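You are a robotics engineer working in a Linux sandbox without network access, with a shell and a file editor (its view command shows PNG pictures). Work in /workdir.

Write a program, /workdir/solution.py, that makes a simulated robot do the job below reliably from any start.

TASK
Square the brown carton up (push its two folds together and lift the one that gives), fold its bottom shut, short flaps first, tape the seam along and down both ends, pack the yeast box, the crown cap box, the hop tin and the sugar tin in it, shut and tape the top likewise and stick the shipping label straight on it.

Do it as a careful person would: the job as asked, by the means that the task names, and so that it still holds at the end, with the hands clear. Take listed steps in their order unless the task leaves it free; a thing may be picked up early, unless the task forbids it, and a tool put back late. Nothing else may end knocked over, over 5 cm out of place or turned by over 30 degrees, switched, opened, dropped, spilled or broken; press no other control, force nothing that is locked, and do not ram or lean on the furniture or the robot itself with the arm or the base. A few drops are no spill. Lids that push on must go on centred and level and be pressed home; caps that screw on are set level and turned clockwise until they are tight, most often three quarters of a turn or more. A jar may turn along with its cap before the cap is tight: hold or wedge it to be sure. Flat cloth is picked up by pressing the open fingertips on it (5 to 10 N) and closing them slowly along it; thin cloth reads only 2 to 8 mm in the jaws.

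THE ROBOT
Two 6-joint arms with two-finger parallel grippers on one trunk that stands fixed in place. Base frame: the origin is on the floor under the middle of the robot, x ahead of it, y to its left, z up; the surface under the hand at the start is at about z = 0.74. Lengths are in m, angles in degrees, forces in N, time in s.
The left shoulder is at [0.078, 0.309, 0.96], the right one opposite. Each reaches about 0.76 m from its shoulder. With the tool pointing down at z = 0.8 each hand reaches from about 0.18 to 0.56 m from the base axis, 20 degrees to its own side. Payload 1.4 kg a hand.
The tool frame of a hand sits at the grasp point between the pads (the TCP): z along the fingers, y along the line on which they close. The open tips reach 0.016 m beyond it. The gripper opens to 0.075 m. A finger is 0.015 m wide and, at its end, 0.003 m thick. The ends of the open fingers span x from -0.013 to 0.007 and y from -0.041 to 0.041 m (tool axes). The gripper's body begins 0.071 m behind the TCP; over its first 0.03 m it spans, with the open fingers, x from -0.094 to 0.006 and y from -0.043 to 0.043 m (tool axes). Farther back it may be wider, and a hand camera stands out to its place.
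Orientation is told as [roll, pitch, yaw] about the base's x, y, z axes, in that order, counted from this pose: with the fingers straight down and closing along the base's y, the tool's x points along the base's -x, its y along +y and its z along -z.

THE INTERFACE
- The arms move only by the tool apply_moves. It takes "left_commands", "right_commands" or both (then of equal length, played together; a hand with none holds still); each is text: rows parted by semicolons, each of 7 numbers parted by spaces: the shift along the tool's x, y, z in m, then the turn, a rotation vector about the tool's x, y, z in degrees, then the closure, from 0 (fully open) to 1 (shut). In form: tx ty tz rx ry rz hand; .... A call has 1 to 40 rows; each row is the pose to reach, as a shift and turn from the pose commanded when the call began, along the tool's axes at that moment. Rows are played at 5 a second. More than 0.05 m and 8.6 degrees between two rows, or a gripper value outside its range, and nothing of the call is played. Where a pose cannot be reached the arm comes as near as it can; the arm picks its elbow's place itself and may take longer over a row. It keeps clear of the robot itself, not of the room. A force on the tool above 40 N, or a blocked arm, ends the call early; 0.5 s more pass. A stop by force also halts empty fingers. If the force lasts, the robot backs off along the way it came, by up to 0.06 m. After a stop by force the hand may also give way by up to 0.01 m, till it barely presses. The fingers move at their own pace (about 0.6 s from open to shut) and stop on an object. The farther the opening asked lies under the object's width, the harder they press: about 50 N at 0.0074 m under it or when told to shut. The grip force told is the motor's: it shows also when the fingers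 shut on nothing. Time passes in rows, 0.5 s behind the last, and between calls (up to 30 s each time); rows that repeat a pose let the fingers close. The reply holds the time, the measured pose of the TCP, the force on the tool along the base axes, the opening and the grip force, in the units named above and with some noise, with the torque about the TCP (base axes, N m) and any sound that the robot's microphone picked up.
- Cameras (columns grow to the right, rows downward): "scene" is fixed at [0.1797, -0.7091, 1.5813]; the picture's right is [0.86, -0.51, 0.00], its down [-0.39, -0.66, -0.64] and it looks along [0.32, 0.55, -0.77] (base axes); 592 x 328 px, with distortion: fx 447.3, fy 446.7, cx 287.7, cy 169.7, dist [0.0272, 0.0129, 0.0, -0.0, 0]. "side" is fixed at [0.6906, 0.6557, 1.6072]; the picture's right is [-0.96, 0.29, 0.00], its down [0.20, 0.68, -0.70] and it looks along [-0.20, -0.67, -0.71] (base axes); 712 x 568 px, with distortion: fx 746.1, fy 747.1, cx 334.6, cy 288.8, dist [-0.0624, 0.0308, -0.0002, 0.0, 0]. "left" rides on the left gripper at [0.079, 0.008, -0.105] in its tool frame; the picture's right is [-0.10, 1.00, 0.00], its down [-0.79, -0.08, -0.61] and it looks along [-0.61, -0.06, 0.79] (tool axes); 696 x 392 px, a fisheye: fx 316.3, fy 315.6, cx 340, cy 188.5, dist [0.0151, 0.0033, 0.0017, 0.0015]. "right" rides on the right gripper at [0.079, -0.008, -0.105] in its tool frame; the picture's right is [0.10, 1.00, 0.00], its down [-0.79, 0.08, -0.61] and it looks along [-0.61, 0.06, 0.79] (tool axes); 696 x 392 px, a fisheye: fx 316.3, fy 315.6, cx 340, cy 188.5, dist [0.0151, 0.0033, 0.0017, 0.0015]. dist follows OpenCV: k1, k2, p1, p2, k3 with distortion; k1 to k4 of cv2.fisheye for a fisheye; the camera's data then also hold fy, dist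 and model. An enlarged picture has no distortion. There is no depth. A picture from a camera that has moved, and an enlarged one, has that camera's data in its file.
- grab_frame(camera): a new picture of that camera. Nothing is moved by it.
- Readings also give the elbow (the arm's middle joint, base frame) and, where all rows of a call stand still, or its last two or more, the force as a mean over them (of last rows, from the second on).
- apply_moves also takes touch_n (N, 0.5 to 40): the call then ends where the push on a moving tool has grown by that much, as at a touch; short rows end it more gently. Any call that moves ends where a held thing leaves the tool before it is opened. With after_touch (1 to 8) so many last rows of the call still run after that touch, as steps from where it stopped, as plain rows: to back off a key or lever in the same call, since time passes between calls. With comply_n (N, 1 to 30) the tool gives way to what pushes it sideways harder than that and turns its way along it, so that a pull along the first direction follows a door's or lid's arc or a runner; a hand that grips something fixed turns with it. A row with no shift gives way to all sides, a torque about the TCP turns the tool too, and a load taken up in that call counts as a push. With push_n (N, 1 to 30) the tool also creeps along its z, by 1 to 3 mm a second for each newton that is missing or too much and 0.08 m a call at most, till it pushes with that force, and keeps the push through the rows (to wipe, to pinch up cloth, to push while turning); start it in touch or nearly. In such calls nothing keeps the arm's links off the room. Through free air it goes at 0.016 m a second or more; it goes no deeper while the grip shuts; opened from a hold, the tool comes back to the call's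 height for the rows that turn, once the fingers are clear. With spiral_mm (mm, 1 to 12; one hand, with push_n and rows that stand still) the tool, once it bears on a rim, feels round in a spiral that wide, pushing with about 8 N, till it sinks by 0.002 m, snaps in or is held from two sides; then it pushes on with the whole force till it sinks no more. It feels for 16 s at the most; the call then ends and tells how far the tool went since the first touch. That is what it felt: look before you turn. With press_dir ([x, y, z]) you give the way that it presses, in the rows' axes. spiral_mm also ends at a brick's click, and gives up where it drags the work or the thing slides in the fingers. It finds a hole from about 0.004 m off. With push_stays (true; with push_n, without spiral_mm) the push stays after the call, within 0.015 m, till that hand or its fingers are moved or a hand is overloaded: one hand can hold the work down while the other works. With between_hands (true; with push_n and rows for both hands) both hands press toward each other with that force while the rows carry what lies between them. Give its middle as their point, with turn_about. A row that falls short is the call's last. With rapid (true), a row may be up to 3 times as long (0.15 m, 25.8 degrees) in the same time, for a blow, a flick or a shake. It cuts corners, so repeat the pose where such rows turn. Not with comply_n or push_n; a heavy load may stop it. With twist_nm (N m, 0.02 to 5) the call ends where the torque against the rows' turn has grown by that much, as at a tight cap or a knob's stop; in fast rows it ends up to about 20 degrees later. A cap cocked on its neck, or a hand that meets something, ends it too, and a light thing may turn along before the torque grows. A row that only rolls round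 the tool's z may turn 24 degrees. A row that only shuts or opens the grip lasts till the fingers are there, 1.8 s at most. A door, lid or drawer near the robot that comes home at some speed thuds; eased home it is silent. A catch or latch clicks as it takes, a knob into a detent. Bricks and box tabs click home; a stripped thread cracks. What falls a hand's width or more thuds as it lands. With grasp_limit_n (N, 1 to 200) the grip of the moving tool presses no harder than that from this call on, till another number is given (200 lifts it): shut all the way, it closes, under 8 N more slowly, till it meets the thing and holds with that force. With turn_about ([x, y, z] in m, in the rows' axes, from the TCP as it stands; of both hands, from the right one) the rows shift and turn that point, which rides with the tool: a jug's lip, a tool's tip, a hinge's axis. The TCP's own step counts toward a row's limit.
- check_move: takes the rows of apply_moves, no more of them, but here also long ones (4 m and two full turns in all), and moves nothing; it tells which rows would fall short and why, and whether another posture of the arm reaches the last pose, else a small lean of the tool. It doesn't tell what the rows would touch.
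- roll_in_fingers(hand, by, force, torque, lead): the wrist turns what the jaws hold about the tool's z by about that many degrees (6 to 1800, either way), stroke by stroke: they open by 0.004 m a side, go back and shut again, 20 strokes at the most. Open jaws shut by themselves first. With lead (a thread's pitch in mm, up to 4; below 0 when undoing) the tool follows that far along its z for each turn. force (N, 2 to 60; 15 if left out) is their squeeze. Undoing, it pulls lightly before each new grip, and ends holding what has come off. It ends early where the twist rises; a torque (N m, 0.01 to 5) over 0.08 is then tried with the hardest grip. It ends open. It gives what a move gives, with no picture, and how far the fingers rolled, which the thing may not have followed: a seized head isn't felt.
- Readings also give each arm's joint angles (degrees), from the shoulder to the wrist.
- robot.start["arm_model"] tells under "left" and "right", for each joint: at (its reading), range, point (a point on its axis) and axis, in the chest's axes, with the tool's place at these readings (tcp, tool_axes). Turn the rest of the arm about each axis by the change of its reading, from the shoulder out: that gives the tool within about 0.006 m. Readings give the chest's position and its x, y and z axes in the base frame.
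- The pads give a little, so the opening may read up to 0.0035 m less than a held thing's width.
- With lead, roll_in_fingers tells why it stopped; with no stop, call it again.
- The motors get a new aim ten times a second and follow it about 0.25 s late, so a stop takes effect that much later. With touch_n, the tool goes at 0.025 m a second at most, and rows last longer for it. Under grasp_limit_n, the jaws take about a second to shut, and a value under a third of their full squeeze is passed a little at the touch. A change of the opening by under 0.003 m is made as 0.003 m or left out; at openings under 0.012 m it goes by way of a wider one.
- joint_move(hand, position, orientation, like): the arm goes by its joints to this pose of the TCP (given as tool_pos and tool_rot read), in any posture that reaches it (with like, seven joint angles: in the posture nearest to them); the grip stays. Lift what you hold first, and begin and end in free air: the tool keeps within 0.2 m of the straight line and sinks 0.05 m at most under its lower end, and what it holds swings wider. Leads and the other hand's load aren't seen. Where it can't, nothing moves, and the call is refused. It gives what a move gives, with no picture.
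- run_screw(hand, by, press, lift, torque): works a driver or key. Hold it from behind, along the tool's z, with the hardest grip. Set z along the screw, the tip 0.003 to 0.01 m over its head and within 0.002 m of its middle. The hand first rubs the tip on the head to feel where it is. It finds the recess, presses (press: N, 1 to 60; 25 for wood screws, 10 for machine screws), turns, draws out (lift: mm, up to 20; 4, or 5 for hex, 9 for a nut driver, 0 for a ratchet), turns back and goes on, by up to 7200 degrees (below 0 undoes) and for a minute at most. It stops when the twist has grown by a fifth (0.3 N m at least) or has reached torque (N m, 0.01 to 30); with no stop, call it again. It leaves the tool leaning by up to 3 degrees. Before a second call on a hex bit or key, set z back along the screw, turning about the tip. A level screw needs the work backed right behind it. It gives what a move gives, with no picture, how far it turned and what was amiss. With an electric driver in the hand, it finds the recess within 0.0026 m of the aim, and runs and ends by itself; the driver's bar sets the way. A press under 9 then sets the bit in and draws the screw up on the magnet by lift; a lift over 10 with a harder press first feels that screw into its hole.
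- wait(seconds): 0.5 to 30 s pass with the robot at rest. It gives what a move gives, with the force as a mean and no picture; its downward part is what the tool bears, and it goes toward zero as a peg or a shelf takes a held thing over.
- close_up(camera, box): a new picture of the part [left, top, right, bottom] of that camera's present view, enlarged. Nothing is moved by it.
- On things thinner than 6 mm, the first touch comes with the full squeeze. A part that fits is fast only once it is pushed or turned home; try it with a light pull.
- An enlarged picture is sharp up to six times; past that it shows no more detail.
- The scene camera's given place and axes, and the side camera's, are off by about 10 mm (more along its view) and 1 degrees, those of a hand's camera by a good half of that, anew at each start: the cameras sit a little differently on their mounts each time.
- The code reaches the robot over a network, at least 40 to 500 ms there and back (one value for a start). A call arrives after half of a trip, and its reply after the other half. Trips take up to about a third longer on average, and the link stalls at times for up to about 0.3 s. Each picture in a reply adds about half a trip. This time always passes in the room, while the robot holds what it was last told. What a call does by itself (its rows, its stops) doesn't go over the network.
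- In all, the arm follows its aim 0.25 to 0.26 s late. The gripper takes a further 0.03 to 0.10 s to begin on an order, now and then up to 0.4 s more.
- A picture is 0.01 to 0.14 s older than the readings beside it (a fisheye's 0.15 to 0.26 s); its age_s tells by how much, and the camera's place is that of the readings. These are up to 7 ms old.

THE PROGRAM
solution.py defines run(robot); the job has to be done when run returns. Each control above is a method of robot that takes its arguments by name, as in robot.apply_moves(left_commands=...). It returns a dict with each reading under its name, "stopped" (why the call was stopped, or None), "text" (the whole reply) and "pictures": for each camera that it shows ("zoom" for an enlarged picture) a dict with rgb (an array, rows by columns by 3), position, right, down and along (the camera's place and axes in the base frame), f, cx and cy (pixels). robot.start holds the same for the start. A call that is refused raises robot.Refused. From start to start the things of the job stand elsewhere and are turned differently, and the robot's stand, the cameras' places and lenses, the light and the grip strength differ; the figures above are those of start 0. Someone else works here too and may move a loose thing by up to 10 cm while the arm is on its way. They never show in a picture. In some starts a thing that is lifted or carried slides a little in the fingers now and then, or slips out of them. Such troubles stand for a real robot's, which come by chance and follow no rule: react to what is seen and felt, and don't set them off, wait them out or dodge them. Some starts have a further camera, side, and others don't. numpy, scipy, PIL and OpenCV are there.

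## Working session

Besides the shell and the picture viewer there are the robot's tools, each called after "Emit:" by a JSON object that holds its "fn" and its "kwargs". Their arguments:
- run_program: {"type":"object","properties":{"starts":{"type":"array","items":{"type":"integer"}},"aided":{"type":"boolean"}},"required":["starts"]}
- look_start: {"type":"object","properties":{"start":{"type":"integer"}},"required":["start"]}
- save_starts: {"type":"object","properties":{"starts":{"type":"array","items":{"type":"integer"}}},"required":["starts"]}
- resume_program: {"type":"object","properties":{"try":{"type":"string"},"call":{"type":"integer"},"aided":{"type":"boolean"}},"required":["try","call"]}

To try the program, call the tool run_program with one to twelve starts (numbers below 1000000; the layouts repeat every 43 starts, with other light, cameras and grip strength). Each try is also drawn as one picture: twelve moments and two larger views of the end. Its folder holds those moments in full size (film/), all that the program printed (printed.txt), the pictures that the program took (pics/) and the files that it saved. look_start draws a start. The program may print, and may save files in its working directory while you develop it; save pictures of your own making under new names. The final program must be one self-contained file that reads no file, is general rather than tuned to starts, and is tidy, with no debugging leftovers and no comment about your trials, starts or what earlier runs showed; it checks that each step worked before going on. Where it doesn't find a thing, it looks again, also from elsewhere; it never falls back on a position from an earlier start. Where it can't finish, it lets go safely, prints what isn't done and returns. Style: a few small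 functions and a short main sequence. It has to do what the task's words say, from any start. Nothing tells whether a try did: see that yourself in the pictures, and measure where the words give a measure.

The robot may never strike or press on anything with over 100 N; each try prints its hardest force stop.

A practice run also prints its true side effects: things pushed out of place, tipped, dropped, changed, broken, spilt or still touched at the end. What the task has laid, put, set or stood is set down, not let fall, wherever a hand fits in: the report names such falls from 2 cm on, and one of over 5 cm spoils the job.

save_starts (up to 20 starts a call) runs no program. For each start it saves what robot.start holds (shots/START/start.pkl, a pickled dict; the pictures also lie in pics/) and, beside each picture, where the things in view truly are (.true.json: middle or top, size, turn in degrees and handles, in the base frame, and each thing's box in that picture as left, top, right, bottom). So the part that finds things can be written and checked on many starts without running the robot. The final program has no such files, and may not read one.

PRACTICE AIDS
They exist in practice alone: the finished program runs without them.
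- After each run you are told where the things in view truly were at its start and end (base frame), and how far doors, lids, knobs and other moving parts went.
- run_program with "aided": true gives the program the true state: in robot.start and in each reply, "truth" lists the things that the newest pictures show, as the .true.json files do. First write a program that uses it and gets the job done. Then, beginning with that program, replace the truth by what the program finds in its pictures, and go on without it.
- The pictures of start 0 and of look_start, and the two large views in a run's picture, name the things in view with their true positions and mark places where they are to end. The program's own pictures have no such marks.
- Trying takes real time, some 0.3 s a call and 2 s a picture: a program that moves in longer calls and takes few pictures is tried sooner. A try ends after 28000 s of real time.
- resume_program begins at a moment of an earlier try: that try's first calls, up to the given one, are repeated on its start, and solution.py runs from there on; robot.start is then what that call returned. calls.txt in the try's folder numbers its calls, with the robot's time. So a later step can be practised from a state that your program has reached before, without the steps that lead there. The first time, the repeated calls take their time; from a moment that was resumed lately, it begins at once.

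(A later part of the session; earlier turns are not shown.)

```bash
cd /workdir && cat src/b_vision.py
```

```text
'## Seeing'
def stated_pose(picture):
    u,_,v=np.linalg.svd(np.c_[picture['right'],picture['down'],picture['along']])
    return shift(*picture['position'])@axes(*(u@v).T)
def above(values,limit,soft=.02):
    """A soft test: 0 well under the limit, 1 well over it."""
    return np.clip((values-limit)/(2*soft)+.5,0,1)
def tones(picture):
    """The warmth, the greenness and the sum of the colours, for each pixel."""
    red,green,blue=cv2.split(cv2.GaussianBlur(picture['rgb'].astype(np.float32),(0,0),.7));total=red+green+blue+20
    return(red-blue)/total,(green-(red+blue)/2)/total,total
def colour_cast(picture):
    """How much too warm a camera shows things, by the blue table."""
    warm,_,total=tones(picture);warm=warm[total>150]
    return np.clip(np.median(warm[warm<np.percentile(warm,6)+.06])+.16,-.06,.06)
class View:
    """A picture with its camera."""
    def __init__(self,picture,cast,pose,arm=None,q=None):
        self.pose,self.arm,self.q=pose,arm,q;self.inks={}
        self.focal=np.array((picture['f'],picture.get('fy',picture['f'])));self.middle=np.array((picture['cx'],picture['cy']))
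        self.lens,self.fisheye=picture.get('dist',(0,0)),picture.get('model')=='fisheye'
        warm,green,total=tones(picture);warm-=cast*total/(total+20)
        exposure=np.median(np.append(total[(warm<-.08)&(total>150)],320))/.42
        self.tones=warm,green,total/np.float32(np.clip(exposure,550,1000))
    def project(self,points,pose=None):
        x,y,z=np.moveaxis(move(inv(self.pose if pose is None else pose),points),-1,0);k=self.lens
        if self.fisheye:
            r=np.hypot(x,y)+1e-12;t=np.arctan2(r,z);scale=t*np.polyval((*k[3::-1],1),t*t)/r
        else:
            z=np.maximum(z,1e-3);scale=np.polyval((k[1],k[0],1),np.minimum((x*x+y*y)/z**2,2))/z
        return np.stack((scale*x,scale*y),-1)*self.focal+self.middle
    def ink(self,colour):
        """How much each pixel looks like that material, from 0 to 1."""
        if colour not in self.inks: self.inks[colour]=np.float32(COLOURS[colour](*self.tones))
        return self.inks[colour]
    def pick(self,colour,pixels):
        u,v=np.float32(np.moveaxis(np.atleast_2d(pixels.reshape(len(pixels),-1,2)),-1,0))
        return cv2.remap(self.ink(colour),u,v,cv2.INTER_LINEAR).reshape(pixels.shape[:-1])
    def see(self,colour,points): return self.pick(colour,self.project(points))
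def white(warm,green,light): return above(.085,abs(warm-.02))*above(.05,abs(green))*above(light,.42,.08)
'# Materials by warmth, greenness and lightness.'
COLOURS={
    'warmth':lambda w,g,l:w,
    'table':lambda w,g,l:above(-.055,w,.035)*above(w,-.245)*above(.04,g),
    'card':lambda w,g,l:above(w,.075,.035)*above(g,-.045,.015)*above(.035,g,.01),
    'tape':lambda w,g,l:above(w,.245)*above(g,-.05,.015)*above(.03,g,.01),
    'red':lambda w,g,l:above(w,.1)*above(-.065,g),
    'green':lambda w,g,l:above(g,.06),
    'yellow':lambda w,g,l:above(w,.22)*above(g,.02,.01),
    'blue':lambda w,g,l:above(-.245,w),
    'paper':lambda w,g,l:white(w,g,l)*above(l,.6,.1),
    'grey':lambda w,g,l:above(.55,l,.1)*above(.08,abs(w))*above(.05,abs(g)),
    'gun':lambda w,g,l:above(w,.1,.04)*above(.03,g),
    'vivid':lambda w,g,l:above(w,.2,.05),
    'dull':lambda w,g,l:above(.2,w,.05),
    'room':lambda w,g,l:above(l,.16,.03)*np.maximum(above(.045,abs(w))*above(.04,abs(g)),above(w,0)*above(-.05,g,.01)),
    'thing':lambda w,g,l:np.maximum.reduce((white(w,g,l),above(-.245,w),above(g,.06),above(w,.1)))}
def blocks(*parts):
    """A shape made of blocks, each given as (pose, half sizes)."""
    return np.array([pose for pose,_ in parts]),np.array([half for _,half in parts])
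def drum(pose,radius,half_height,step=30): return [(pose@rz(a),(radius*(1+cos(step/2))/2,radius*sin(step/2),half_height)) for a in range(0,180,step)]
def on_shape(shape,which,where):
    poses,half=shape;return np.einsum('nij,nj->ni',poses[which,:3,:3],where*half[which])+poses[which,:3,3]
def depth(eye,points,shape):
    """For the ray from the eye through each point: where it meets the shape, as a share of the way to the point (inf: nowhere)."""
    poses,half=shape;start=np.einsum('mi,mij->mj',eye-poses[:,:3,3],poses[:,:3,:3]);way=np.einsum('ni,mij->nmj',points-eye,poses[:,:3,:3])+1e-12
    a,b=(-half-start)/way,(half-start)/way;enter=np.minimum(a,b).max(2)
    return np.where((enter<np.maximum(a,b).min(2))&(enter>0),enter,np.inf).min(1)
def outline(eye,shape,step=.006):
    """Points on the shape's outline as seen from the eye: their block, their place on it (in half sizes) and the way outward."""
    which,where,outward=[],[],[]
    for k,(pose,half) in enumerate(zip(*shape)):
        e=move(inv(pose),eye)
        for a,i,j in np.ndindex(3,2,2):
            corner=np.roll((0.,2*i-1,2*j-1),a);count=int(2*half[a]/step)
            if count and(corner*e>half).sum()==1:
                normal=unit(np.cross(np.eye(3)[a],corner*half-e));which+=[k]*count
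                where+=list(corner+np.outer((np.arange(count)+.5)*2/count-1,np.eye(3)[a]))
                outward+=[pose[:3,:3]@normal*np.sign(normal@(corner*half))]*count
    which,where=np.array(which),np.array(where);points=on_shape(shape,which,where)
    outward=np.array(outward)*np.linalg.norm(points-eye,axis=1)[:,None]
    free=np.all([np.isinf(depth(eye,points+angle*outward,shape)) for angle in(3e-4,.006,.012)],0)
    return which[free],where[free],outward[free]
class Edges:
    """Where a view shows a shape's outline: the steps from the `inner` material to an `outer` one within `reach` pixels."""
    def __init__(self,view,shape,inner,outer,reach):
        which,where,outward=outline(view.pose[:3,3],shape);points=on_shape(shape,which,where);pixels=view.project(points)
        normal=unit(view.project(points+1e-3*outward)-pixels);t=np.arange(-reach-4,reach+4.1,.5);rays=pixels[:,None]+t[:,None]*normal[:,None]
        inside,outside=view.pick(inner,rays),sum(view.pick(colour,rays) for colour in outer)
        before,after=(ndimage.uniform_filter1d(ink,5,axis=1) for ink in(inside,outside));strength=np.minimum(before[:,2:-14],after[:,14:-2])
        best=(strength-.15*abs(t[8:-8])/reach).argmax(1);rows=np.arange(len(best));found=strength[rows,best]>.6
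        window=(inside-outside)[rows[:,None],best[:,None]+np.arange(17)];offset=t[best+8]+.25*window.sum(1)
        self.doubts=np.sum(~found&((after[:,len(t)//2-6]>.6)&(after[:,len(t)//2+6]>.6)|(before[:,len(t)//2+6]>.6)))
        self.view,self.which,self.where,self.normal=view,which[found],where[found],normal[found];self.pixels=(pixels+offset[:,None]*normal)[found]
        self.slack=2+.0012*view.focal[0]/np.linalg.norm(points[found]-view.pose[:3,3],axis=1)
    def misses(self,shape,pose=None):
        return((self.view.project(on_shape(shape,self.which,self.where),pose)-self.pixels)*self.normal).sum(1)
def adjust(misses,x,mean,spread,scale,rounds=3):
    """Robust least squares for the values x, with a prior on each; gives them and how uncertain they are."""
    for _ in range(rounds):
        miss=misses(x);slope=np.array([misses(x+1e-4*step)-miss for step in np.diag(spread)]).T/1e-4
        weight=1/(1+(miss/scale)**2)/(2*scale)**2;cover=np.linalg.inv(slope.T*weight@slope+np.eye(len(x)))
        x=x-spread*(cover@(slope.T@(weight*miss)+(x-mean)/spread))
    return x,spread*np.sqrt(np.diag(cover))
def fit(views,model,guess,spread,inner,outer=('table',),reaches=(24,12,6,3)):
    """Fit the values of a model to its outline in the views: the values, how uncertain each is, and the share of the outline that agrees."""
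    x=mean=np.array(guess,float)
    for reach in reaches:
        shape=model(x);edges=[Edges(view,shape,inner,outer,reach) for view in views]
        def misses(x):
            shape=model(x);return np.concatenate([e.misses(shape) for e in edges])
        x,unsure=adjust(misses,x,mean,np.array(spread,float),reach/3)
    close=abs(misses(x))<np.concatenate([e.slack for e in edges])
    return x,unsure,close.sum()/(len(close)+sum(e.doubts for e in edges)+8)
def grid(xs,ys,headings):
    return np.array(np.meshgrid(xs,ys,headings,indexing='ij')).reshape(3,-1).T
def spread_over(places,points):
    """Points given in a thing's frame on the table, for each of its places (x, y, heading)."""
    (x,y,a),(u,v,z)=places.T[:,:,None],np.asarray(points,float).T
    return np.stack(np.broadcast_arrays(x+u*cos(a)-v*sin(a),y+u*sin(a)+v*cos(a),z+TABLE),-1)
def likeness(views,places,marks):
    """How well each place (x, y, heading) suits a thing. A mark is (material, points in the thing's frame that show it)."""
    scores=[]
    for part in np.array_split(places,len(places)//4000+1):
        points=[spread_over(part,points) for _,points in marks]
        scores.append(np.mean([np.prod([view.see(mark[0],p).mean(1) for mark,p in zip(marks,points)],0)**.5 for view in views],0))
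    return np.concatenate(scores)
def likeliest(views,places,marks,count=6):
    """A few distinct places that suit a thing best."""
    scores=likeness(views,places,marks);found=[]
    while len(found)<count and scores.max()>0:
        found.append(places[scores.argmax()]);scores[np.all(abs(places-found[-1])<(.025,.025,25),1)]=0
    return found
def ring(half_x,half_y,z,count=4):
    """Points round a rectangle."""
    t=np.arange(count)*2/count-1
    return [(k*half_x*u,k*half_y*v,z) for k in(1,-1) for u,v in(*zip(t,[-1]*count),*zip([1]*count,t))]
Table=namedtuple('Table','near far left')
def table_edges(views):
    """The near and the far x of the free table top ahead of the robot, and the y of its left edge."""
    xs,ys=np.arange(.12,.9,.005),np.arange(-.2,.7,.005);points=spread_over(grid(xs,ys,0),[(0,0,0)]).reshape(len(xs),len(ys),3)
    blue,other=(np.sum([view.see(colour,points) for view in views],0) for colour in('table','room'))
    deep=xs[np.sum(blue[:,(ys>0)&(ys<.25)],1)>np.sum(other[:,(ys>0)&(ys<.25)],1)];band=(xs>deep[0]+.03)&(xs<deep[0]+.3)
    beyond=(blue[band].sum(0)<other[band].sum(0))&(ys>.3)
    return Table(deep[0],deep[-1],min(ys[beyond],default=ys[-1]))

'## The things'
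class Thing:
    """Something on the table. Its values are x, y, heading and whatever else its shape depends on."""
    inner,outer,reaches,spread,period='thing',('table',),(12,6,3),(.01,.01,12),360
    values=grip=None
    @property
    def frame(self): return spot(*self.values[:3])
    def find(self,views,table=None):
        """Measure it in the views; if it is not where it was, search near by or, if it is given, the whole table. Tells how well it was seen, 0 if not."""
        def measure(guess):
            values,unsure,agree=fit(views,self.shape,guess,self.spread,self.inner,self.outer,self.reaches)
            agree*=unsure[:2].max()<.004 and unsure[2]<3
            return agree*likeness(views,values[None,:3],self.marks())[0],agree,values
        known=self.values is not None;found=[measure(self.values)] if known else []
        if not known or found[0][1]<.7 or found[0][0]<.03:
            near=np.arange(-.14,.141,.01);places=self.zone(table) if table else self.values[:3]+grid(near,near,self.turns)
            found+=[measure(np.r_[place,self.rest()]) for place in likeliest(views,places,self.marks())]
        score,agree,values=max(found,key=lambda f:f[0],default=(0,0,None))
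        if agree<.35 or score<.015: return 0
        self.values=values;return agree
    def rest(self): return ()
class Good(Thing):
    """A box or, if its sides are equal, a tin."""
    lost=False
    def __init__(self,name,colour,half):
        self.name,self.colour,self.half,self.tin=name,colour,half,half[0]==half[1]
        self.turns=[0] if self.tin else np.arange(-80,90,20);self.spread=(.01,.01,.01 if self.tin else 15);self.period=180
    def zone(self,table): return grid(np.arange(table.near+.01,table.far,.012),np.arange(-.3,table.left,.012),self.turns)
    def shape(self,values):
        middle=spot(*values)@shift(z=self.half[2])
        return blocks(*drum(middle,*self.half[1:])) if self.tin else blocks((middle,self.half))
    def marks(self):
        x,y,z=self.half;k=.7 if self.tin else .85
        return(self.colour,ring(k*x,k*y,z,2)+ring(k*x,k*y,2*z,2)),('thing',[(u*x,0,2*z) for u in(-.6,-.3,0,.3,.6)]),('table',ring(x+.015,y+.015,0,2))
class Gun(Thing):
    """The tape gun, lying on its side. Its origin is the middle of the roller, z the roller's axis; the handle lies along -x."""
    name,inner,reaches,spread,turns='tape gun','gun',(14,7,3),(.02,.02,10),np.arange(-30,31,10)
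    LYING,ROLL,WEIGHT,MIDDLE=shift(z=.029),shift(-.104,.056),4.,(-.11,.04,0)
    home=None
    def zone(self,table): return grid(np.arange(table.near+.05,table.far,.015),np.arange(-.75,-.2,.015),np.arange(-40,110,10))
    def shape(self,values):
        frame=spot(*values)@self.LYING;return blocks((frame@shift(-.2315,.029),(.0625,.011,.015)),*drum(frame@self.ROLL,.053,.024))
    def marks(self):
        roll=[(-.104+.044*cos(a),.056+.044*sin(a),.053) for a in range(0,360,45)]
        return('red',[(u,.029,.044) for u in np.linspace(-.28,-.18,6)]+[(-.104,.056,.055)]*3),('tape',roll)
class Label(Thing):
    """The label on its feeder; x points away from its free end."""
    name,inner,outer,turns='label','paper',('grey','table'),np.arange(-30,31,10)
    HEIGHT,HALF=.075,(.057,.038,.0002)
    def zone(self,table): return grid(np.arange(table.near+.1,table.far+.1,.012),np.arange(-.6,-.1,.012),np.arange(-50,51,10))
    def shape(self,values): return blocks((spot(*values)@shift(z=self.HEIGHT),self.HALF))
    def feeder(self): return blocks((self.frame@shift(.027,0,self.HEIGHT/2),(.06,.06,self.HEIGHT/2)))
    def marks(self):
        rim=[(u,v,self.HEIGHT) for u in(-.015,.02,.055) for v in(-.048,.048)]+[(.07,v,self.HEIGHT) for v in(-.03,0,.03)]
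        return('paper',ring(.048,.03,self.HEIGHT,3)),('grey',rim),*[('table',ring(.12,.1,0,3))]*2
FLAP,SHORT_HINGE,LONG_HINGE=.0855,.0468,.0507
'# How the carton rests: the pose of its middle (x along the long walls, z toward the flaps being worked on) over its place on the table.'
FLAT=shift(z=.007)@axes((0,1,0),(0,0,1),(1,0,0))
BOTTOM_UP,TOP_DOWN,ON_END,UPRIGHT=shift(z=.136),shift(z=.136)@ry(180),shift(z=.124)@ry(-90),shift(z=.053)
class Carton(Thing):
    """Its further values are the angle between its walls and the folds of the flaps being worked on, in the order -y, +x, +y, -x."""
    name,inner,outer,reaches,turns='carton','card',('table','room'),(28,14,7,3),np.arange(-30,31,7.5)
    stance,other_flaps,turning=FLAT,0,False
    @property
    def spread(self): return(.02,.02,8,*[.01]*5) if self.stance is FLAT else(.02,.02,8,8,12,12,12,12)
    @property
    def height(self): return self.stance[2,3]+LONG_HINGE+.002
    def rest(self): return(2,0,0,0,0) if self.values is None else self.values[3:]
    @property
    def top(self): return self.frame@shift(z=self.height)
    def zone(self,table=None):
        headings=np.arange(-45,46,7.5) if self.stance is FLAT else np.arange(-90,90,12)+self.values[2]
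        return grid(np.arange(.25,.65,.02),np.arange(-.45,.35,.02),headings)
    def find(self,views,table=None):
        """As for any thing; but while it is being stood up or turned over, it may have come to rest in another stance."""
        stance,values=self.stance,self.values;found=[(super().find(views,table),self.stance,self.values)]
        if found[0][0]<.55:
            for other,guess in self.other_stances(stance,values):
                self.stance,self.values=other,guess;found.append((super().find(views,table)-.1,other,self.values))
        agree,self.stance,self.values=max(found,key=lambda f:f[0]);return agree
    def other_stances(self,stance,values):
        if stance is BOTTOM_UP and values[3]>160: return [(FLAT,np.r_[values[:2],0,2,0,0,0,0])]
        return [(other,values) for other in(TOP_DOWN,ON_END,UPRIGHT) if other is not stance and self.turning]
    def slant(self,shear):
        """The middle of the long wall on the +y side."""
        return .085*np.array((-cos(shear),sin(shear),0))
    def walls(self,values):
        """The frames in the middle of the four walls; y points inward."""
        frame,shear=spot(*values[:3])@self.stance,values[3];slant=self.slant(shear)
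        return [frame@shift(*middle)@rz(facing)@shift(y=-.002) for middle,facing in((-slant,0),((.12,0,0),180-shear),(slant,180),((-.12,0,0),-shear))]
    def shape(self,values):
        parts=[]
        for wall,flap,(length,height) in zip(self.walls(values),values[4:],((.12,LONG_HINGE),(.085,SHORT_HINGE))*2):
            parts.append((wall,(length,.002,height)))
            parts+=[(wall@shift(z=k*height)@rx(-k*fold)@shift(z=k*FLAP/2),(length-.004,.002,FLAP/2)) for k,fold in((1,flap),(-1,self.other_flaps))]
        return blocks(*parts)
    def marks(self):
        poses,half=shape=self.shape(np.r_[0,0,0,self.rest()]);which=np.repeat(np.arange(12),2)
        card=on_shape(shape,which,np.tile(((.7,0,.6),(-.7,0,-.6)),(12,1)))-(0,0,TABLE)
        return('card',card),('table',ring(*abs(card[:,:2]).max(0)+.055,0))
    def hinge(self,i):
        """The frame on the hinge of flap i: it folds toward y."""
        return self.walls(self.values)[i]@shift(z=SHORT_HINGE if i%2 else LONG_HINGE)

'## Calibration'
FINGERTIPS=np.array(((.005,-.039,.016),(.005,.039,.016)))
def fingertips(views):
    """The pixels of the open fingertips: the tops of what stays dark in all these views of a hand's camera."""
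    colour=np.max([np.hypot(w,g)*(l>.1)+(l>.55) for w,g,l in(view.tones for view in views)],0);found=[]
    for u,v in np.int32(views[0].project(FINGERTIPS,views[0].arm.mount)):
        window=colour[v-50:v+80,u-60:u+60];parts=ndimage.label(ndimage.binary_opening(window<.08+np.percentile(window,5)/2))[0]
        need(parts[-1].any(),'the fingertips were not seen');y,x=np.nonzero(parts==np.bincount(parts[-1])[1:].argmax()+1);top=y<y.min()+4
        found.append((x[top].mean()+u-60,y[top].mean()+v-51.7))
    return np.array(found)
def calibrate(body,views,carton):
    """Find what the readings miss, and where the flat carton lies, from views of it; gives the share of its outline that agrees."""
    stated=stated_pose(body.robot.start['pictures']['scene']);own={arm:[view for view in views if view.arm is arm] for arm in body.arms}
    tips={arm:fingertips(own[arm]) for arm in body.arms};place=likeliest(views,carton.zone(),carton.marks(),1)
    need(place,'the carton was not found')
    x=mean=np.r_[place[0],ERROR_MEAN,ERROR_MEAN,np.zeros(6)];spread=np.r_[.03,.03,8,ERROR_SPREAD,ERROR_SPREAD,.01,.01,.02,[DEG]*3]
    def assume(x):
        body.left.correct(x[3:21]);body.right.correct(x[21:39]);body.scene=stated@nudge(x[39:])
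        for view in views: view.pose=view.arm.camera(view.q) if view.arm else body.scene
        carton.values=np.r_[x[:3],carton.rest()];return carton.shape(carton.values)
    def misses(x):
        shape=assume(x);fingers=[own[arm][0].project(FINGERTIPS,arm.mount@nudge(arm.errors[6:12]))-tips[arm] for arm in body.arms]
        return np.concatenate([e.misses(shape) for e in edges]+[np.ravel(fingers)]*10)
    for reach in(45,30,15,8,4):
        shape=assume(x);edges=[Edges(view,shape,'card',('table',),reach) for view in views]
        x=adjust(misses,x,mean,spread,reach/3)[0]
    shape=assume(x);close=sum(np.sum(abs(e.misses(shape))<2) for e in edges)
    return close/(sum(len(e.which)+e.doubts for e in edges)+10)
```

```bash
cd /workdir && cat src/c_survey.py src/d_goods.py src/e_square.py
```

```text
'## Looking round'
'# Places (x, y, z) and turns (roll, pitch, yaw) of the left hand; the right hand mirrors them.'
SURVEY=((.27,.3,1.,0,-8,0),(.4,.3,.97,0,-10,0),(.36,.16,.89,-10,5,-25),(.33,.27,.89,-30,5,10),(.34,.28,.9,-15,-45,-75),(.31,.4,.9,20,-45,-60),(.27,.21,.9,35,-45,-45),(.27,.15,1.05,10,-15,-75))
WATCH=(.29,.26,1.07,20,-35,-75)
OVERLOOK=((.27,.3,1.02,0,-12,0),(.38,.36,1.,0,-18,15),(.36,.24,1.06,0,-28,-25),WATCH)
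'# Points on the outside of an open hand, in its own frame.'
HAND_POINTS=[(x,k*y,z) for k in(1,-1) for x,y,z in((.007,.041,.016),(-.013,.041,.016),(.007,.047,-.02),(-.05,.047,-.025),(.006,.05,-.07),(-.094,.05,-.065),(.06,.015,-.095),(.1,.02,-.095),(.1,.02,-.13),(-.094,.04,-.17),(.005,.04,-.17))]
def mirrored(arm,x,y,z,roll,pitch,yaw): return shift(x,arm.side*y,z)@rz(arm.side*yaw)@ry(pitch)@rx(arm.side*roll)@DOWN
def distance(points,shape):
    """How far the nearest of the points is from the shape."""
    poses,half=shape;off=abs(np.einsum('nmi,mij->nmj',np.asarray(points)[:,None]-poses[:,:3,3],poses[:,:3,:3]))-half
    return(np.linalg.norm(np.maximum(off,0),axis=2)+np.minimum(off.max(2),0)).min()
def joined(*shapes): return tuple(np.concatenate(part) for part in zip(*shapes))
class Job(Body):
    """The robot, and what it knows of the things on the table."""
    def __init__(self,robot):
        super().__init__(robot);self.carton,self.gun,self.label=Carton(),Gun(),Label();self.table=None
        self.goods=[Good('yeast box','blue',(.0425,.025,.015)),Good('crown cap box','red',(.04,.026,.02)),Good('hop tin','green',(.027,.027,.02)),Good('sugar tin','yellow',(.025,.025,.019))]
        self.loose=[self.carton,self.gun,self.label,*self.goods]
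    def bench(self,x,y,heading=0):
        """A working place, shifted to suit the table's near and left edges."""
        return spot(x+np.clip(self.table.near-.29,-.03,.045),y+np.interp(self.table.left,(.38,.51,.56),(-.06,-.017,.008)),heading)
    def middle(self,x,y,heading=0):
        """A working place for which the arms have little reach to spare."""
        return spot(x+np.clip(self.table.near-.29,-.025,.01),y,heading)
    def clutter(self,*but):
        """The robot's stand, the back of the table and all that lies on it, as one shape."""
        fixed=blocks((shift(self.table.far,0,TABLE)@ry(20)@shift(.1,0,.15),(.1,1,.15)),(shift(0,0,TABLE),(.178,1,.117)))
        return joined(fixed,*[thing.feeder() if thing is self.label else thing.shape(thing.values) for thing in self.loose if thing not in but])
    def stayed(self,thing,*cameras):
        """Look at a thing again, with the named cameras first, and measure it; tells whether it is still about where it was."""
        was=thing.frame;need(thing.find(self.look(*cameras)) or thing.find(self.look()),f'the {thing.name} was not found again')
        return all(apart(was,thing.frame)<(.012,6))
    def hover(self,thing,ways,*cameras):
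        """Take the hands to a thing, and follow it if it has been moved in the meantime."""
        for _ in range(4):
            self.go(ways(),hold=1)
            if self.stayed(thing,*cameras): return
        raise Trouble(f'the {thing.name} does not stay in its place')
    def watch(self,*arms):
        """Stand hands aside, with their cameras on the carton."""
        ways={arm:[mirrored(arm,*WATCH),(None,0)] for arm in arms or self.arms}
        if any(apart(arm.aim,way[0])[0]>.01 or arm.closure for arm,way in ways.items()): self.go(ways,hold=1)
    def inspect(self):
        """Stand both hands aside and measure the carton."""
        self.watch();self.stayed(self.carton);return self.carton
def look_round(job,postures):
    views=[]
    for posture in postures:
        job.go({arm:(mirrored(arm,*posture),0) for arm in job.arms},hold=1);views+=job.look('left','right')
    return views+job.look('scene')
def find_all(job,views):
    """Find all loose things, each in the views of the hand on its side; gives those that were not seen."""
    far={thing:job.right if thing in job.goods else None if thing is job.carton else job.left for thing in job.loose}
    return [thing for thing in job.loose if not thing.find([view for view in views if not view.arm or view.arm is not far[thing]],job.table)]
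def survey(job):
    """Look round with both hands, calibrate on the flat carton and find everything."""
    views=look_round(job,SURVEY);need(calibrate(job,views,job.carton)>.8,'the carton was not seen clearly')
    job.table=table_edges([view for view in views if view.arm])
    missing=find_all(job,views) and find_all(job,views+look_round(job,OVERLOOK))
    need(not missing,'not found: '+', '.join(thing.name for thing in missing))
'## The goods'
'# Where each good goes in the carton: across the seam, and up. The tins stand on the boxes, clear of the short flaps.'
SLOTS={'yeast box':(.033,.007),'crown cap box':(-.033,.007),'hop tin':(.033,.037),'sugar tin':(-.033,.047)}
UPRIGHT_GRIP=[(0,0)]
ANY_GRIP=[(pitch,roll) for pitch in(0,-15,15,-30,30,-45) for roll in(0,-10,10,-20,20)]
def over(arm,M,z=.88):
    """The way to a pose, up over the things on the table and down again."""
    now=arm.aim;return [raised(now,max(0,z-now[2,3])),raised(M,max(0,z-M[2,3])),M]
def roominess(arm,clutter,M,lift=.07):
    """How comfortably an open hand can come down to M: over 0 if its joints and the things round it allow that."""
    ease=arm.ease(M,raised(M,lift))-1;points=move(M,HAND_POINTS)
    return ease/1000 if ease<0 else min(ease/1000,.012,distance(points,clutter)-.001,3*(points[:,2].min()-TABLE))
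def grip_on(good,yaw,pitch=0,roll=0):
    """A pose of the hand in the good's frame."""
    return tip((0,0,2*good.half[2]-.021+.04*abs(sin(roll))/2),rz(yaw)@ry(pitch)@rx(roll)@DOWN,(-.003,0,.016))
def best_grip(job,good,leans):
    """The angles of the most comfortable grip on a good; None if there is none."""
    clutter=job.clutter(good);grips=[(yaw,*lean) for yaw in range(0,360,15 if good.tin else 180) for lean in leans]
    room={grip:roominess(job.left,clutter,good.frame@grip_on(good,*grip)) for grip in grips}
    return max((grip for grip in grips if room[grip]>0),key=lambda grip:room[grip]-(abs(grip[1])+4*abs(grip[2]))/6000,default=None)
def rake(job,good):
    """Draw a good that is out of reach nearer: one fingertip lies on its top, as far in as it can, and the other hangs before it."""
    arm=job.left;clutter=job.clutter(good);height=2*good.half[2];top=move(good.frame,(0,0,height));back=shoulder(1)-top;bearing=np.arctan2(back[1],back[0])/DEG
    def way(degrees): return np.array((cos(degrees),sin(degrees),0))
    def pads():
        for off,lean,k in product(np.arange(0,.04,.003),(45,50,55,60),(1,-1)):
            gap=(height-.006)/sin(lean);M=tip(top+off*way(bearing),rz(bearing)@ry(lean)@rz(90*k)@DOWN,(-.003,k*gap/2,.016))
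            if arm.ease(M,raised(M,.03))>1 and distance(move(M,[(x,-k*gap/2,.016) for x in(-.01,.005)]),good.shape(good.values))>.005: yield M,gap
    M,gap=next(pads(),(None,0));need(gap and np.linalg.norm(back)>.5,f'there is no way to grip the {good.name}');log('rake',gap,mm(move(inv(good.frame),M[:3,3])),M[:3,2])
    pull=max((.1*way(bearing+aside) for aside in(0,-25,25,-50,50)),key=lambda d:min(.05,distance([top+t*d-(0,0,height) for t in(.5,1)],clutter)))
    job.go({arm:[(pose,1-gap/.075) for pose in over(arm,raised(M,.03))]},hold=1)
    if not job.stayed(good,'left'): return
    job.go({arm:[M,*[arm.loaded(shift(*t*pull)@M,(0,0,-3)) for t in(0,.5,1)]]},speed=.05);snap('raked',at=top+pull,rad=.12)
    job.go({arm:raised(arm.pose,.08)},hold=1);good.values[:2]+=pull[:2];job.stayed(good,'left')
def take(job,good,leans):
    """Grip a good with the left hand, drawing it nearer first if need be."""
    arm=job.left
    for _ in range(6):
        angles=best_grip(job,good,leans);log('grip',good.name,angles)
        if angles is None: rake(job,good);continue
        grip=grip_on(good,*angles);job.go({arm:[(M,0) for M in over(arm,good.frame@raised(grip,.07))]},hold=1)
        if not job.stayed(good,'left'): continue
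        job.go({arm:good.frame@grip},speed=.1,hold=1)
        if abs(job.grip(arm,20)-2*good.half[1])<.006: good.grip=placed(grip[:3,3],grip_on(good,*angles[:2]));return
        job.go({arm:[(None,0),None,raised(arm.aim,.07)]},grasp_limit_n=200)
    raise Trouble(f'the {good.name} could not be gripped')
def set_down(job,good,place):
    """Carry the good in the left hand to a place (x, y, heading) on the table."""
    arm=job.left;M=spot(*place)@good.grip
    job.go({arm:over(arm,raised(M,.02),np.clip(arm.aim[2,3],TABLE+.085,1))});job.go({arm:M},speed=.08,hold=1);need(arm.gap>.03,f'the {good.name} slipped')
    good.grip,good.values=None,place;job.go({arm:[(None,0),None,raised(M,.07)]},hold=1,grasp_limit_n=200);job.stayed(good,'left')
def in_store(job,good,place):
    """Whether a good at that place is clear of the work on the carton, and well on the table."""
    x,y,_=move(spot(*place),ring(*good.half[:2],0,1) if not good.tin else ring(.023,.023,0,1)).T
    return job.bench(0,.26)[1,3]<y.min() and y.max()<job.table.left-.012 and x.min()>job.table.near+.005
def store(job,good):
    """Set a good aside, where the left hand can later take it from straight above."""
    take(job,good,ANY_GRIP);clutter=job.clutter(good)
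    def suits(place):
        roomy=in_store(job,good,place) and distance(move(spot(*place),ring(*good.half[:2],.005)),clutter)>.026
        return roomy and min(roominess(job.left,clutter,spot(*place)@G) for G in(good.grip,grip_on(good,0)))>.004
    places=grid(np.arange(max(.28,job.table.near+.035),.6,.015),job.table.left-np.arange(.035,.3,.015),np.arange(0,360,30))
    place=next(filter(suits,sorted(places,key=lambda p:p[0]+1.5*abs(p[1]-.46))),None)
    need(place is not None,f'there is no room for the {good.name}');set_down(job,good,place)
def clear_bench(job):
    """Set aside the goods that lie in the way or far off; on a narrow table, set all of them close together."""
    job.watch(job.right);narrow=(job.table.left-job.bench(0,.26)[1,3])*(.6-job.table.near)<.06
    for good in sorted(job.goods,key=lambda good:np.linalg.norm(good.values[:2]-shoulder(1)[:2])):
        if narrow or not in_store(job,good,good.values) or best_grip(job,good,UPRIGHT_GRIP) is None: store(job,good)
'## Squaring the carton up'
def clear_of_table(poses,grip,corners,gap):
    """The hand's poses, raised till the corners of what it holds by `grip` clear the table."""
    return [raised(M,max(0,TABLE+gap-move(M@inv(grip),corners)[:,2].min())) for M in poses]
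def slide_flat(job):
    """Slide the flat carton to the middle of the bench under two fingertips."""
    carton,goal=job.carton,job.bench(.42,.025)
    def finger(arm):
        poses=[tip((x,arm.side*y,.013),rx(-arm.side*lean)@ry(-pitch)@DOWN) for y in(.155,.12) for x in(0,-.05) for lean in(10,18) for pitch in(0,15)]
        return max(poses,key=lambda P:min(12,arm.ease(carton.frame@raised(P,.04),carton.frame@P,goal@P)))
    for _ in range(3):
        job.hover(carton,lambda:{arm:[(M,1) for M in over(arm,carton.frame@raised(finger(arm),.05))] for arm in job.arms})
        if all(apart(carton.frame,goal)<(.02,5)): return
        start,fingers=carton.frame,{arm:finger(arm) for arm in job.arms}
        job.go({arm:[start@P,*[arm.loaded(between(start,goal,t)@P,(0,0,-4)) for t in(0,.5,1)]] for arm,P in fingers.items()},speed=.06,spin=20,hold=1)
        job.go({arm:raised(arm.pose,.05) for arm in job.arms});carton.values[:3]=*goal[:2,3],0;job.stayed(carton)
    raise Trouble('the carton did not slide to the middle')
def lift_fold(job):
    """Push the right fold against the left hand, lift it and pinch it; gives the hand's pose in the flat carton's frame."""
    left,right,carton=job.left,job.right,job.carton;stop=tip((-.02,.213,.002),rx(-12)@DOWN@rz(90))
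    def tilted(angle): return carton.frame@shift(y=.205)@rx(-angle)@shift(y=-.205)
    def hook(angle,depth): return tip(move(tilted(angle),(-.02,depth-.205,.001)),carton.frame@rx(-25)@rz(60)@ry(-90)@rz(-90)@DOWN,(0,-.02,.016))
    job.hover(carton,lambda:{left:(carton.frame@shift(0,.005,.05)@stop,0),right:[raised(right.aim,.02),(raised(hook(0,-.025),.06),.5)]})
    job.go({left:left.loaded(carton.frame@stop,(0,0,-1)),right:hook(0,-.018)},speed=.08)
    job.go({right:[raised(hook(0,depth),-.004) for depth in(-.012,.025)]},speed=.04,hold=1)
    job.go({right:[hook(angle,.025+.0006*angle) for angle in range(5,26,5)]},speed=.1,hold=1)
    job.go({right:(right.aim@shift(y=-.014),1)},speed=.03,hold=3,grasp_limit_n=200)
    need(right.gap>.005,'the fold was missed');return inv(tilted(25))@right.aim
def stand_up(job):
    """Stand the flat carton on its top flaps, held by its right fold."""
    left,right,carton=job.left,job.right,job.carton;grip=lift_fold(job);place=job.bench(.367,-.01,90)
    end=shift(*place[:2,3],TABLE+.1355)@ry(90)@shift(z=-.007)@grip
    job.go({left:[shift(0,.02,.08)@left.aim,mirrored(left,*WATCH)]})
    way=clear_of_table([between(right.aim,end,t) for t in np.linspace(0,1,11)],grip,ring(.1355,.205,0,1),.025)
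    job.go({right:way+[raised(end,.003)]},speed=.1,spin=30,hold=1)
    job.go({right:(None,.8)},hold=2);need(job.grip(right)>.005,'the carton slipped')
    carton.stance,carton.values=BOTTOM_UP,np.r_[place[:2,3],90,178,0,0,0,0];job.stayed(carton)
def strip(job,arm,edge):
    """Feel for the long flap, which stands a little proud of the other layer, draw it aside and grip it farther down."""
    frame,k,lift=job.carton.frame,arm.side,-.004
    def at(along,out,up): return shift(*frame[:3,:3]@(k*along,k*out,up+lift))@edge
    for _ in range(14):
        job.go({arm:[(None,.7),at(0,0,0),None,(None,1)]},speed=.08,hold=2)
        if not .001<arm.gap<.006: lift+=.002 if arm.gap>.003 else -.003;continue
        job.go({arm:[at(0,.005,0),(at(0,.011,0),.825)]},speed=.03,hold=1)
        job.go({arm:[at(0,.013,-.02),at(.06,.005,-.04)]},speed=.05,hold=1)
        job.go({arm:(at(.06,0,-.04),1)},hold=2)
        if .001<arm.gap<.006: return
        job.go({arm:[(None,.7),at(.06,0,.01),at(0,0,.01)]},speed=.1);lift-=.003
    raise Trouble('the layers of the carton did not part')
def part_layers(job):
    """Take one long flap of the flat, standing carton in each hand."""
    left,right,frame=job.left,job.right,job.carton.frame
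    def edge(arm,along,up,lean): return frame@tip((arm.side*along,arm.side*.004,.2715+up),leaning(arm.side*lean,0,180))
    job.go({left:[(edge(left,.145,.03,25),.3),edge(left,.065,.02,25)]});strip(job,left,edge(left,.065,0,25))
    job.go({right:[(None,.5),None,edge(right,.185,-.025,45),edge(right,.065,-.006,30)]},speed=.12);strip(job,right,edge(right,.065,0,30))
    job.carton.values[3]=180
def take_walls(job):
    """Take one long flap of the open carton in each hand."""
    carton=job.carton;x,y=carton.slant(carton.values[3])[:2]
    grips={arm:carton.frame@tip(arm.side*np.array((x+.04,y+.002,0))+(0,0,.24),leaning(arm.side*27,0,180)) for arm in job.arms}
    job.go({arm:[(raised(M,.05),.3),M] for arm,M in grips.items()},hold=1);job.go({arm:(None,1) for arm in job.arms},hold=2)
    need(all(.001<arm.gap<.006 for arm in job.arms),'a long flap was missed')
def pull_walls(job,shear):
    """With a long flap in each hand, shear the carton that far, let the creases set, and let go at square."""
    carton=job.carton;frame,start=carton.frame,carton.values[3];grips={arm:inv(frame)@arm.aim for arm in job.arms}
    def held(arm,angle):
        return frame@shift(y=-.0001*(start-angle))@rz(.2*max(0,90-angle))@shift(*arm.side*(carton.slant(angle)-carton.slant(start)))@grips[arm]
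    job.go({arm:[held(arm,angle) for angle in np.linspace(start,shear,14)[1:]] for arm in job.arms},speed=.12);job.wait(20)
    job.go({arm:[held(arm,angle) for angle in np.linspace(shear,90,5)[1:]] for arm in job.arms},speed=.12,hold=1)
    job.go({arm:[(None,.5),None,raised(arm.aim@shift(z=-.03),.03)] for arm in job.arms})
    carton.values[:4]=*move(frame,(0,-.0001*(start-90),0))[:2],carton.values[2],90
def square_up(job):
    """Stand the carton bottom up and pull its walls past square, so far that they spring back to square."""
    carton,past=job.carton,47
    if carton.stance is FLAT: slide_flat(job);stand_up(job);part_layers(job);pull_walls(job,90-past)
    for _ in range(4):
        off=job.inspect().values[3]-90
        if abs(off)<5: return
        past=np.clip(past+off if past*off>0 else 40*np.sign(off),-50,50)
        settle(job);take_walls(job);pull_walls(job,90-past)
    raise Trouble('the carton is not square')
```

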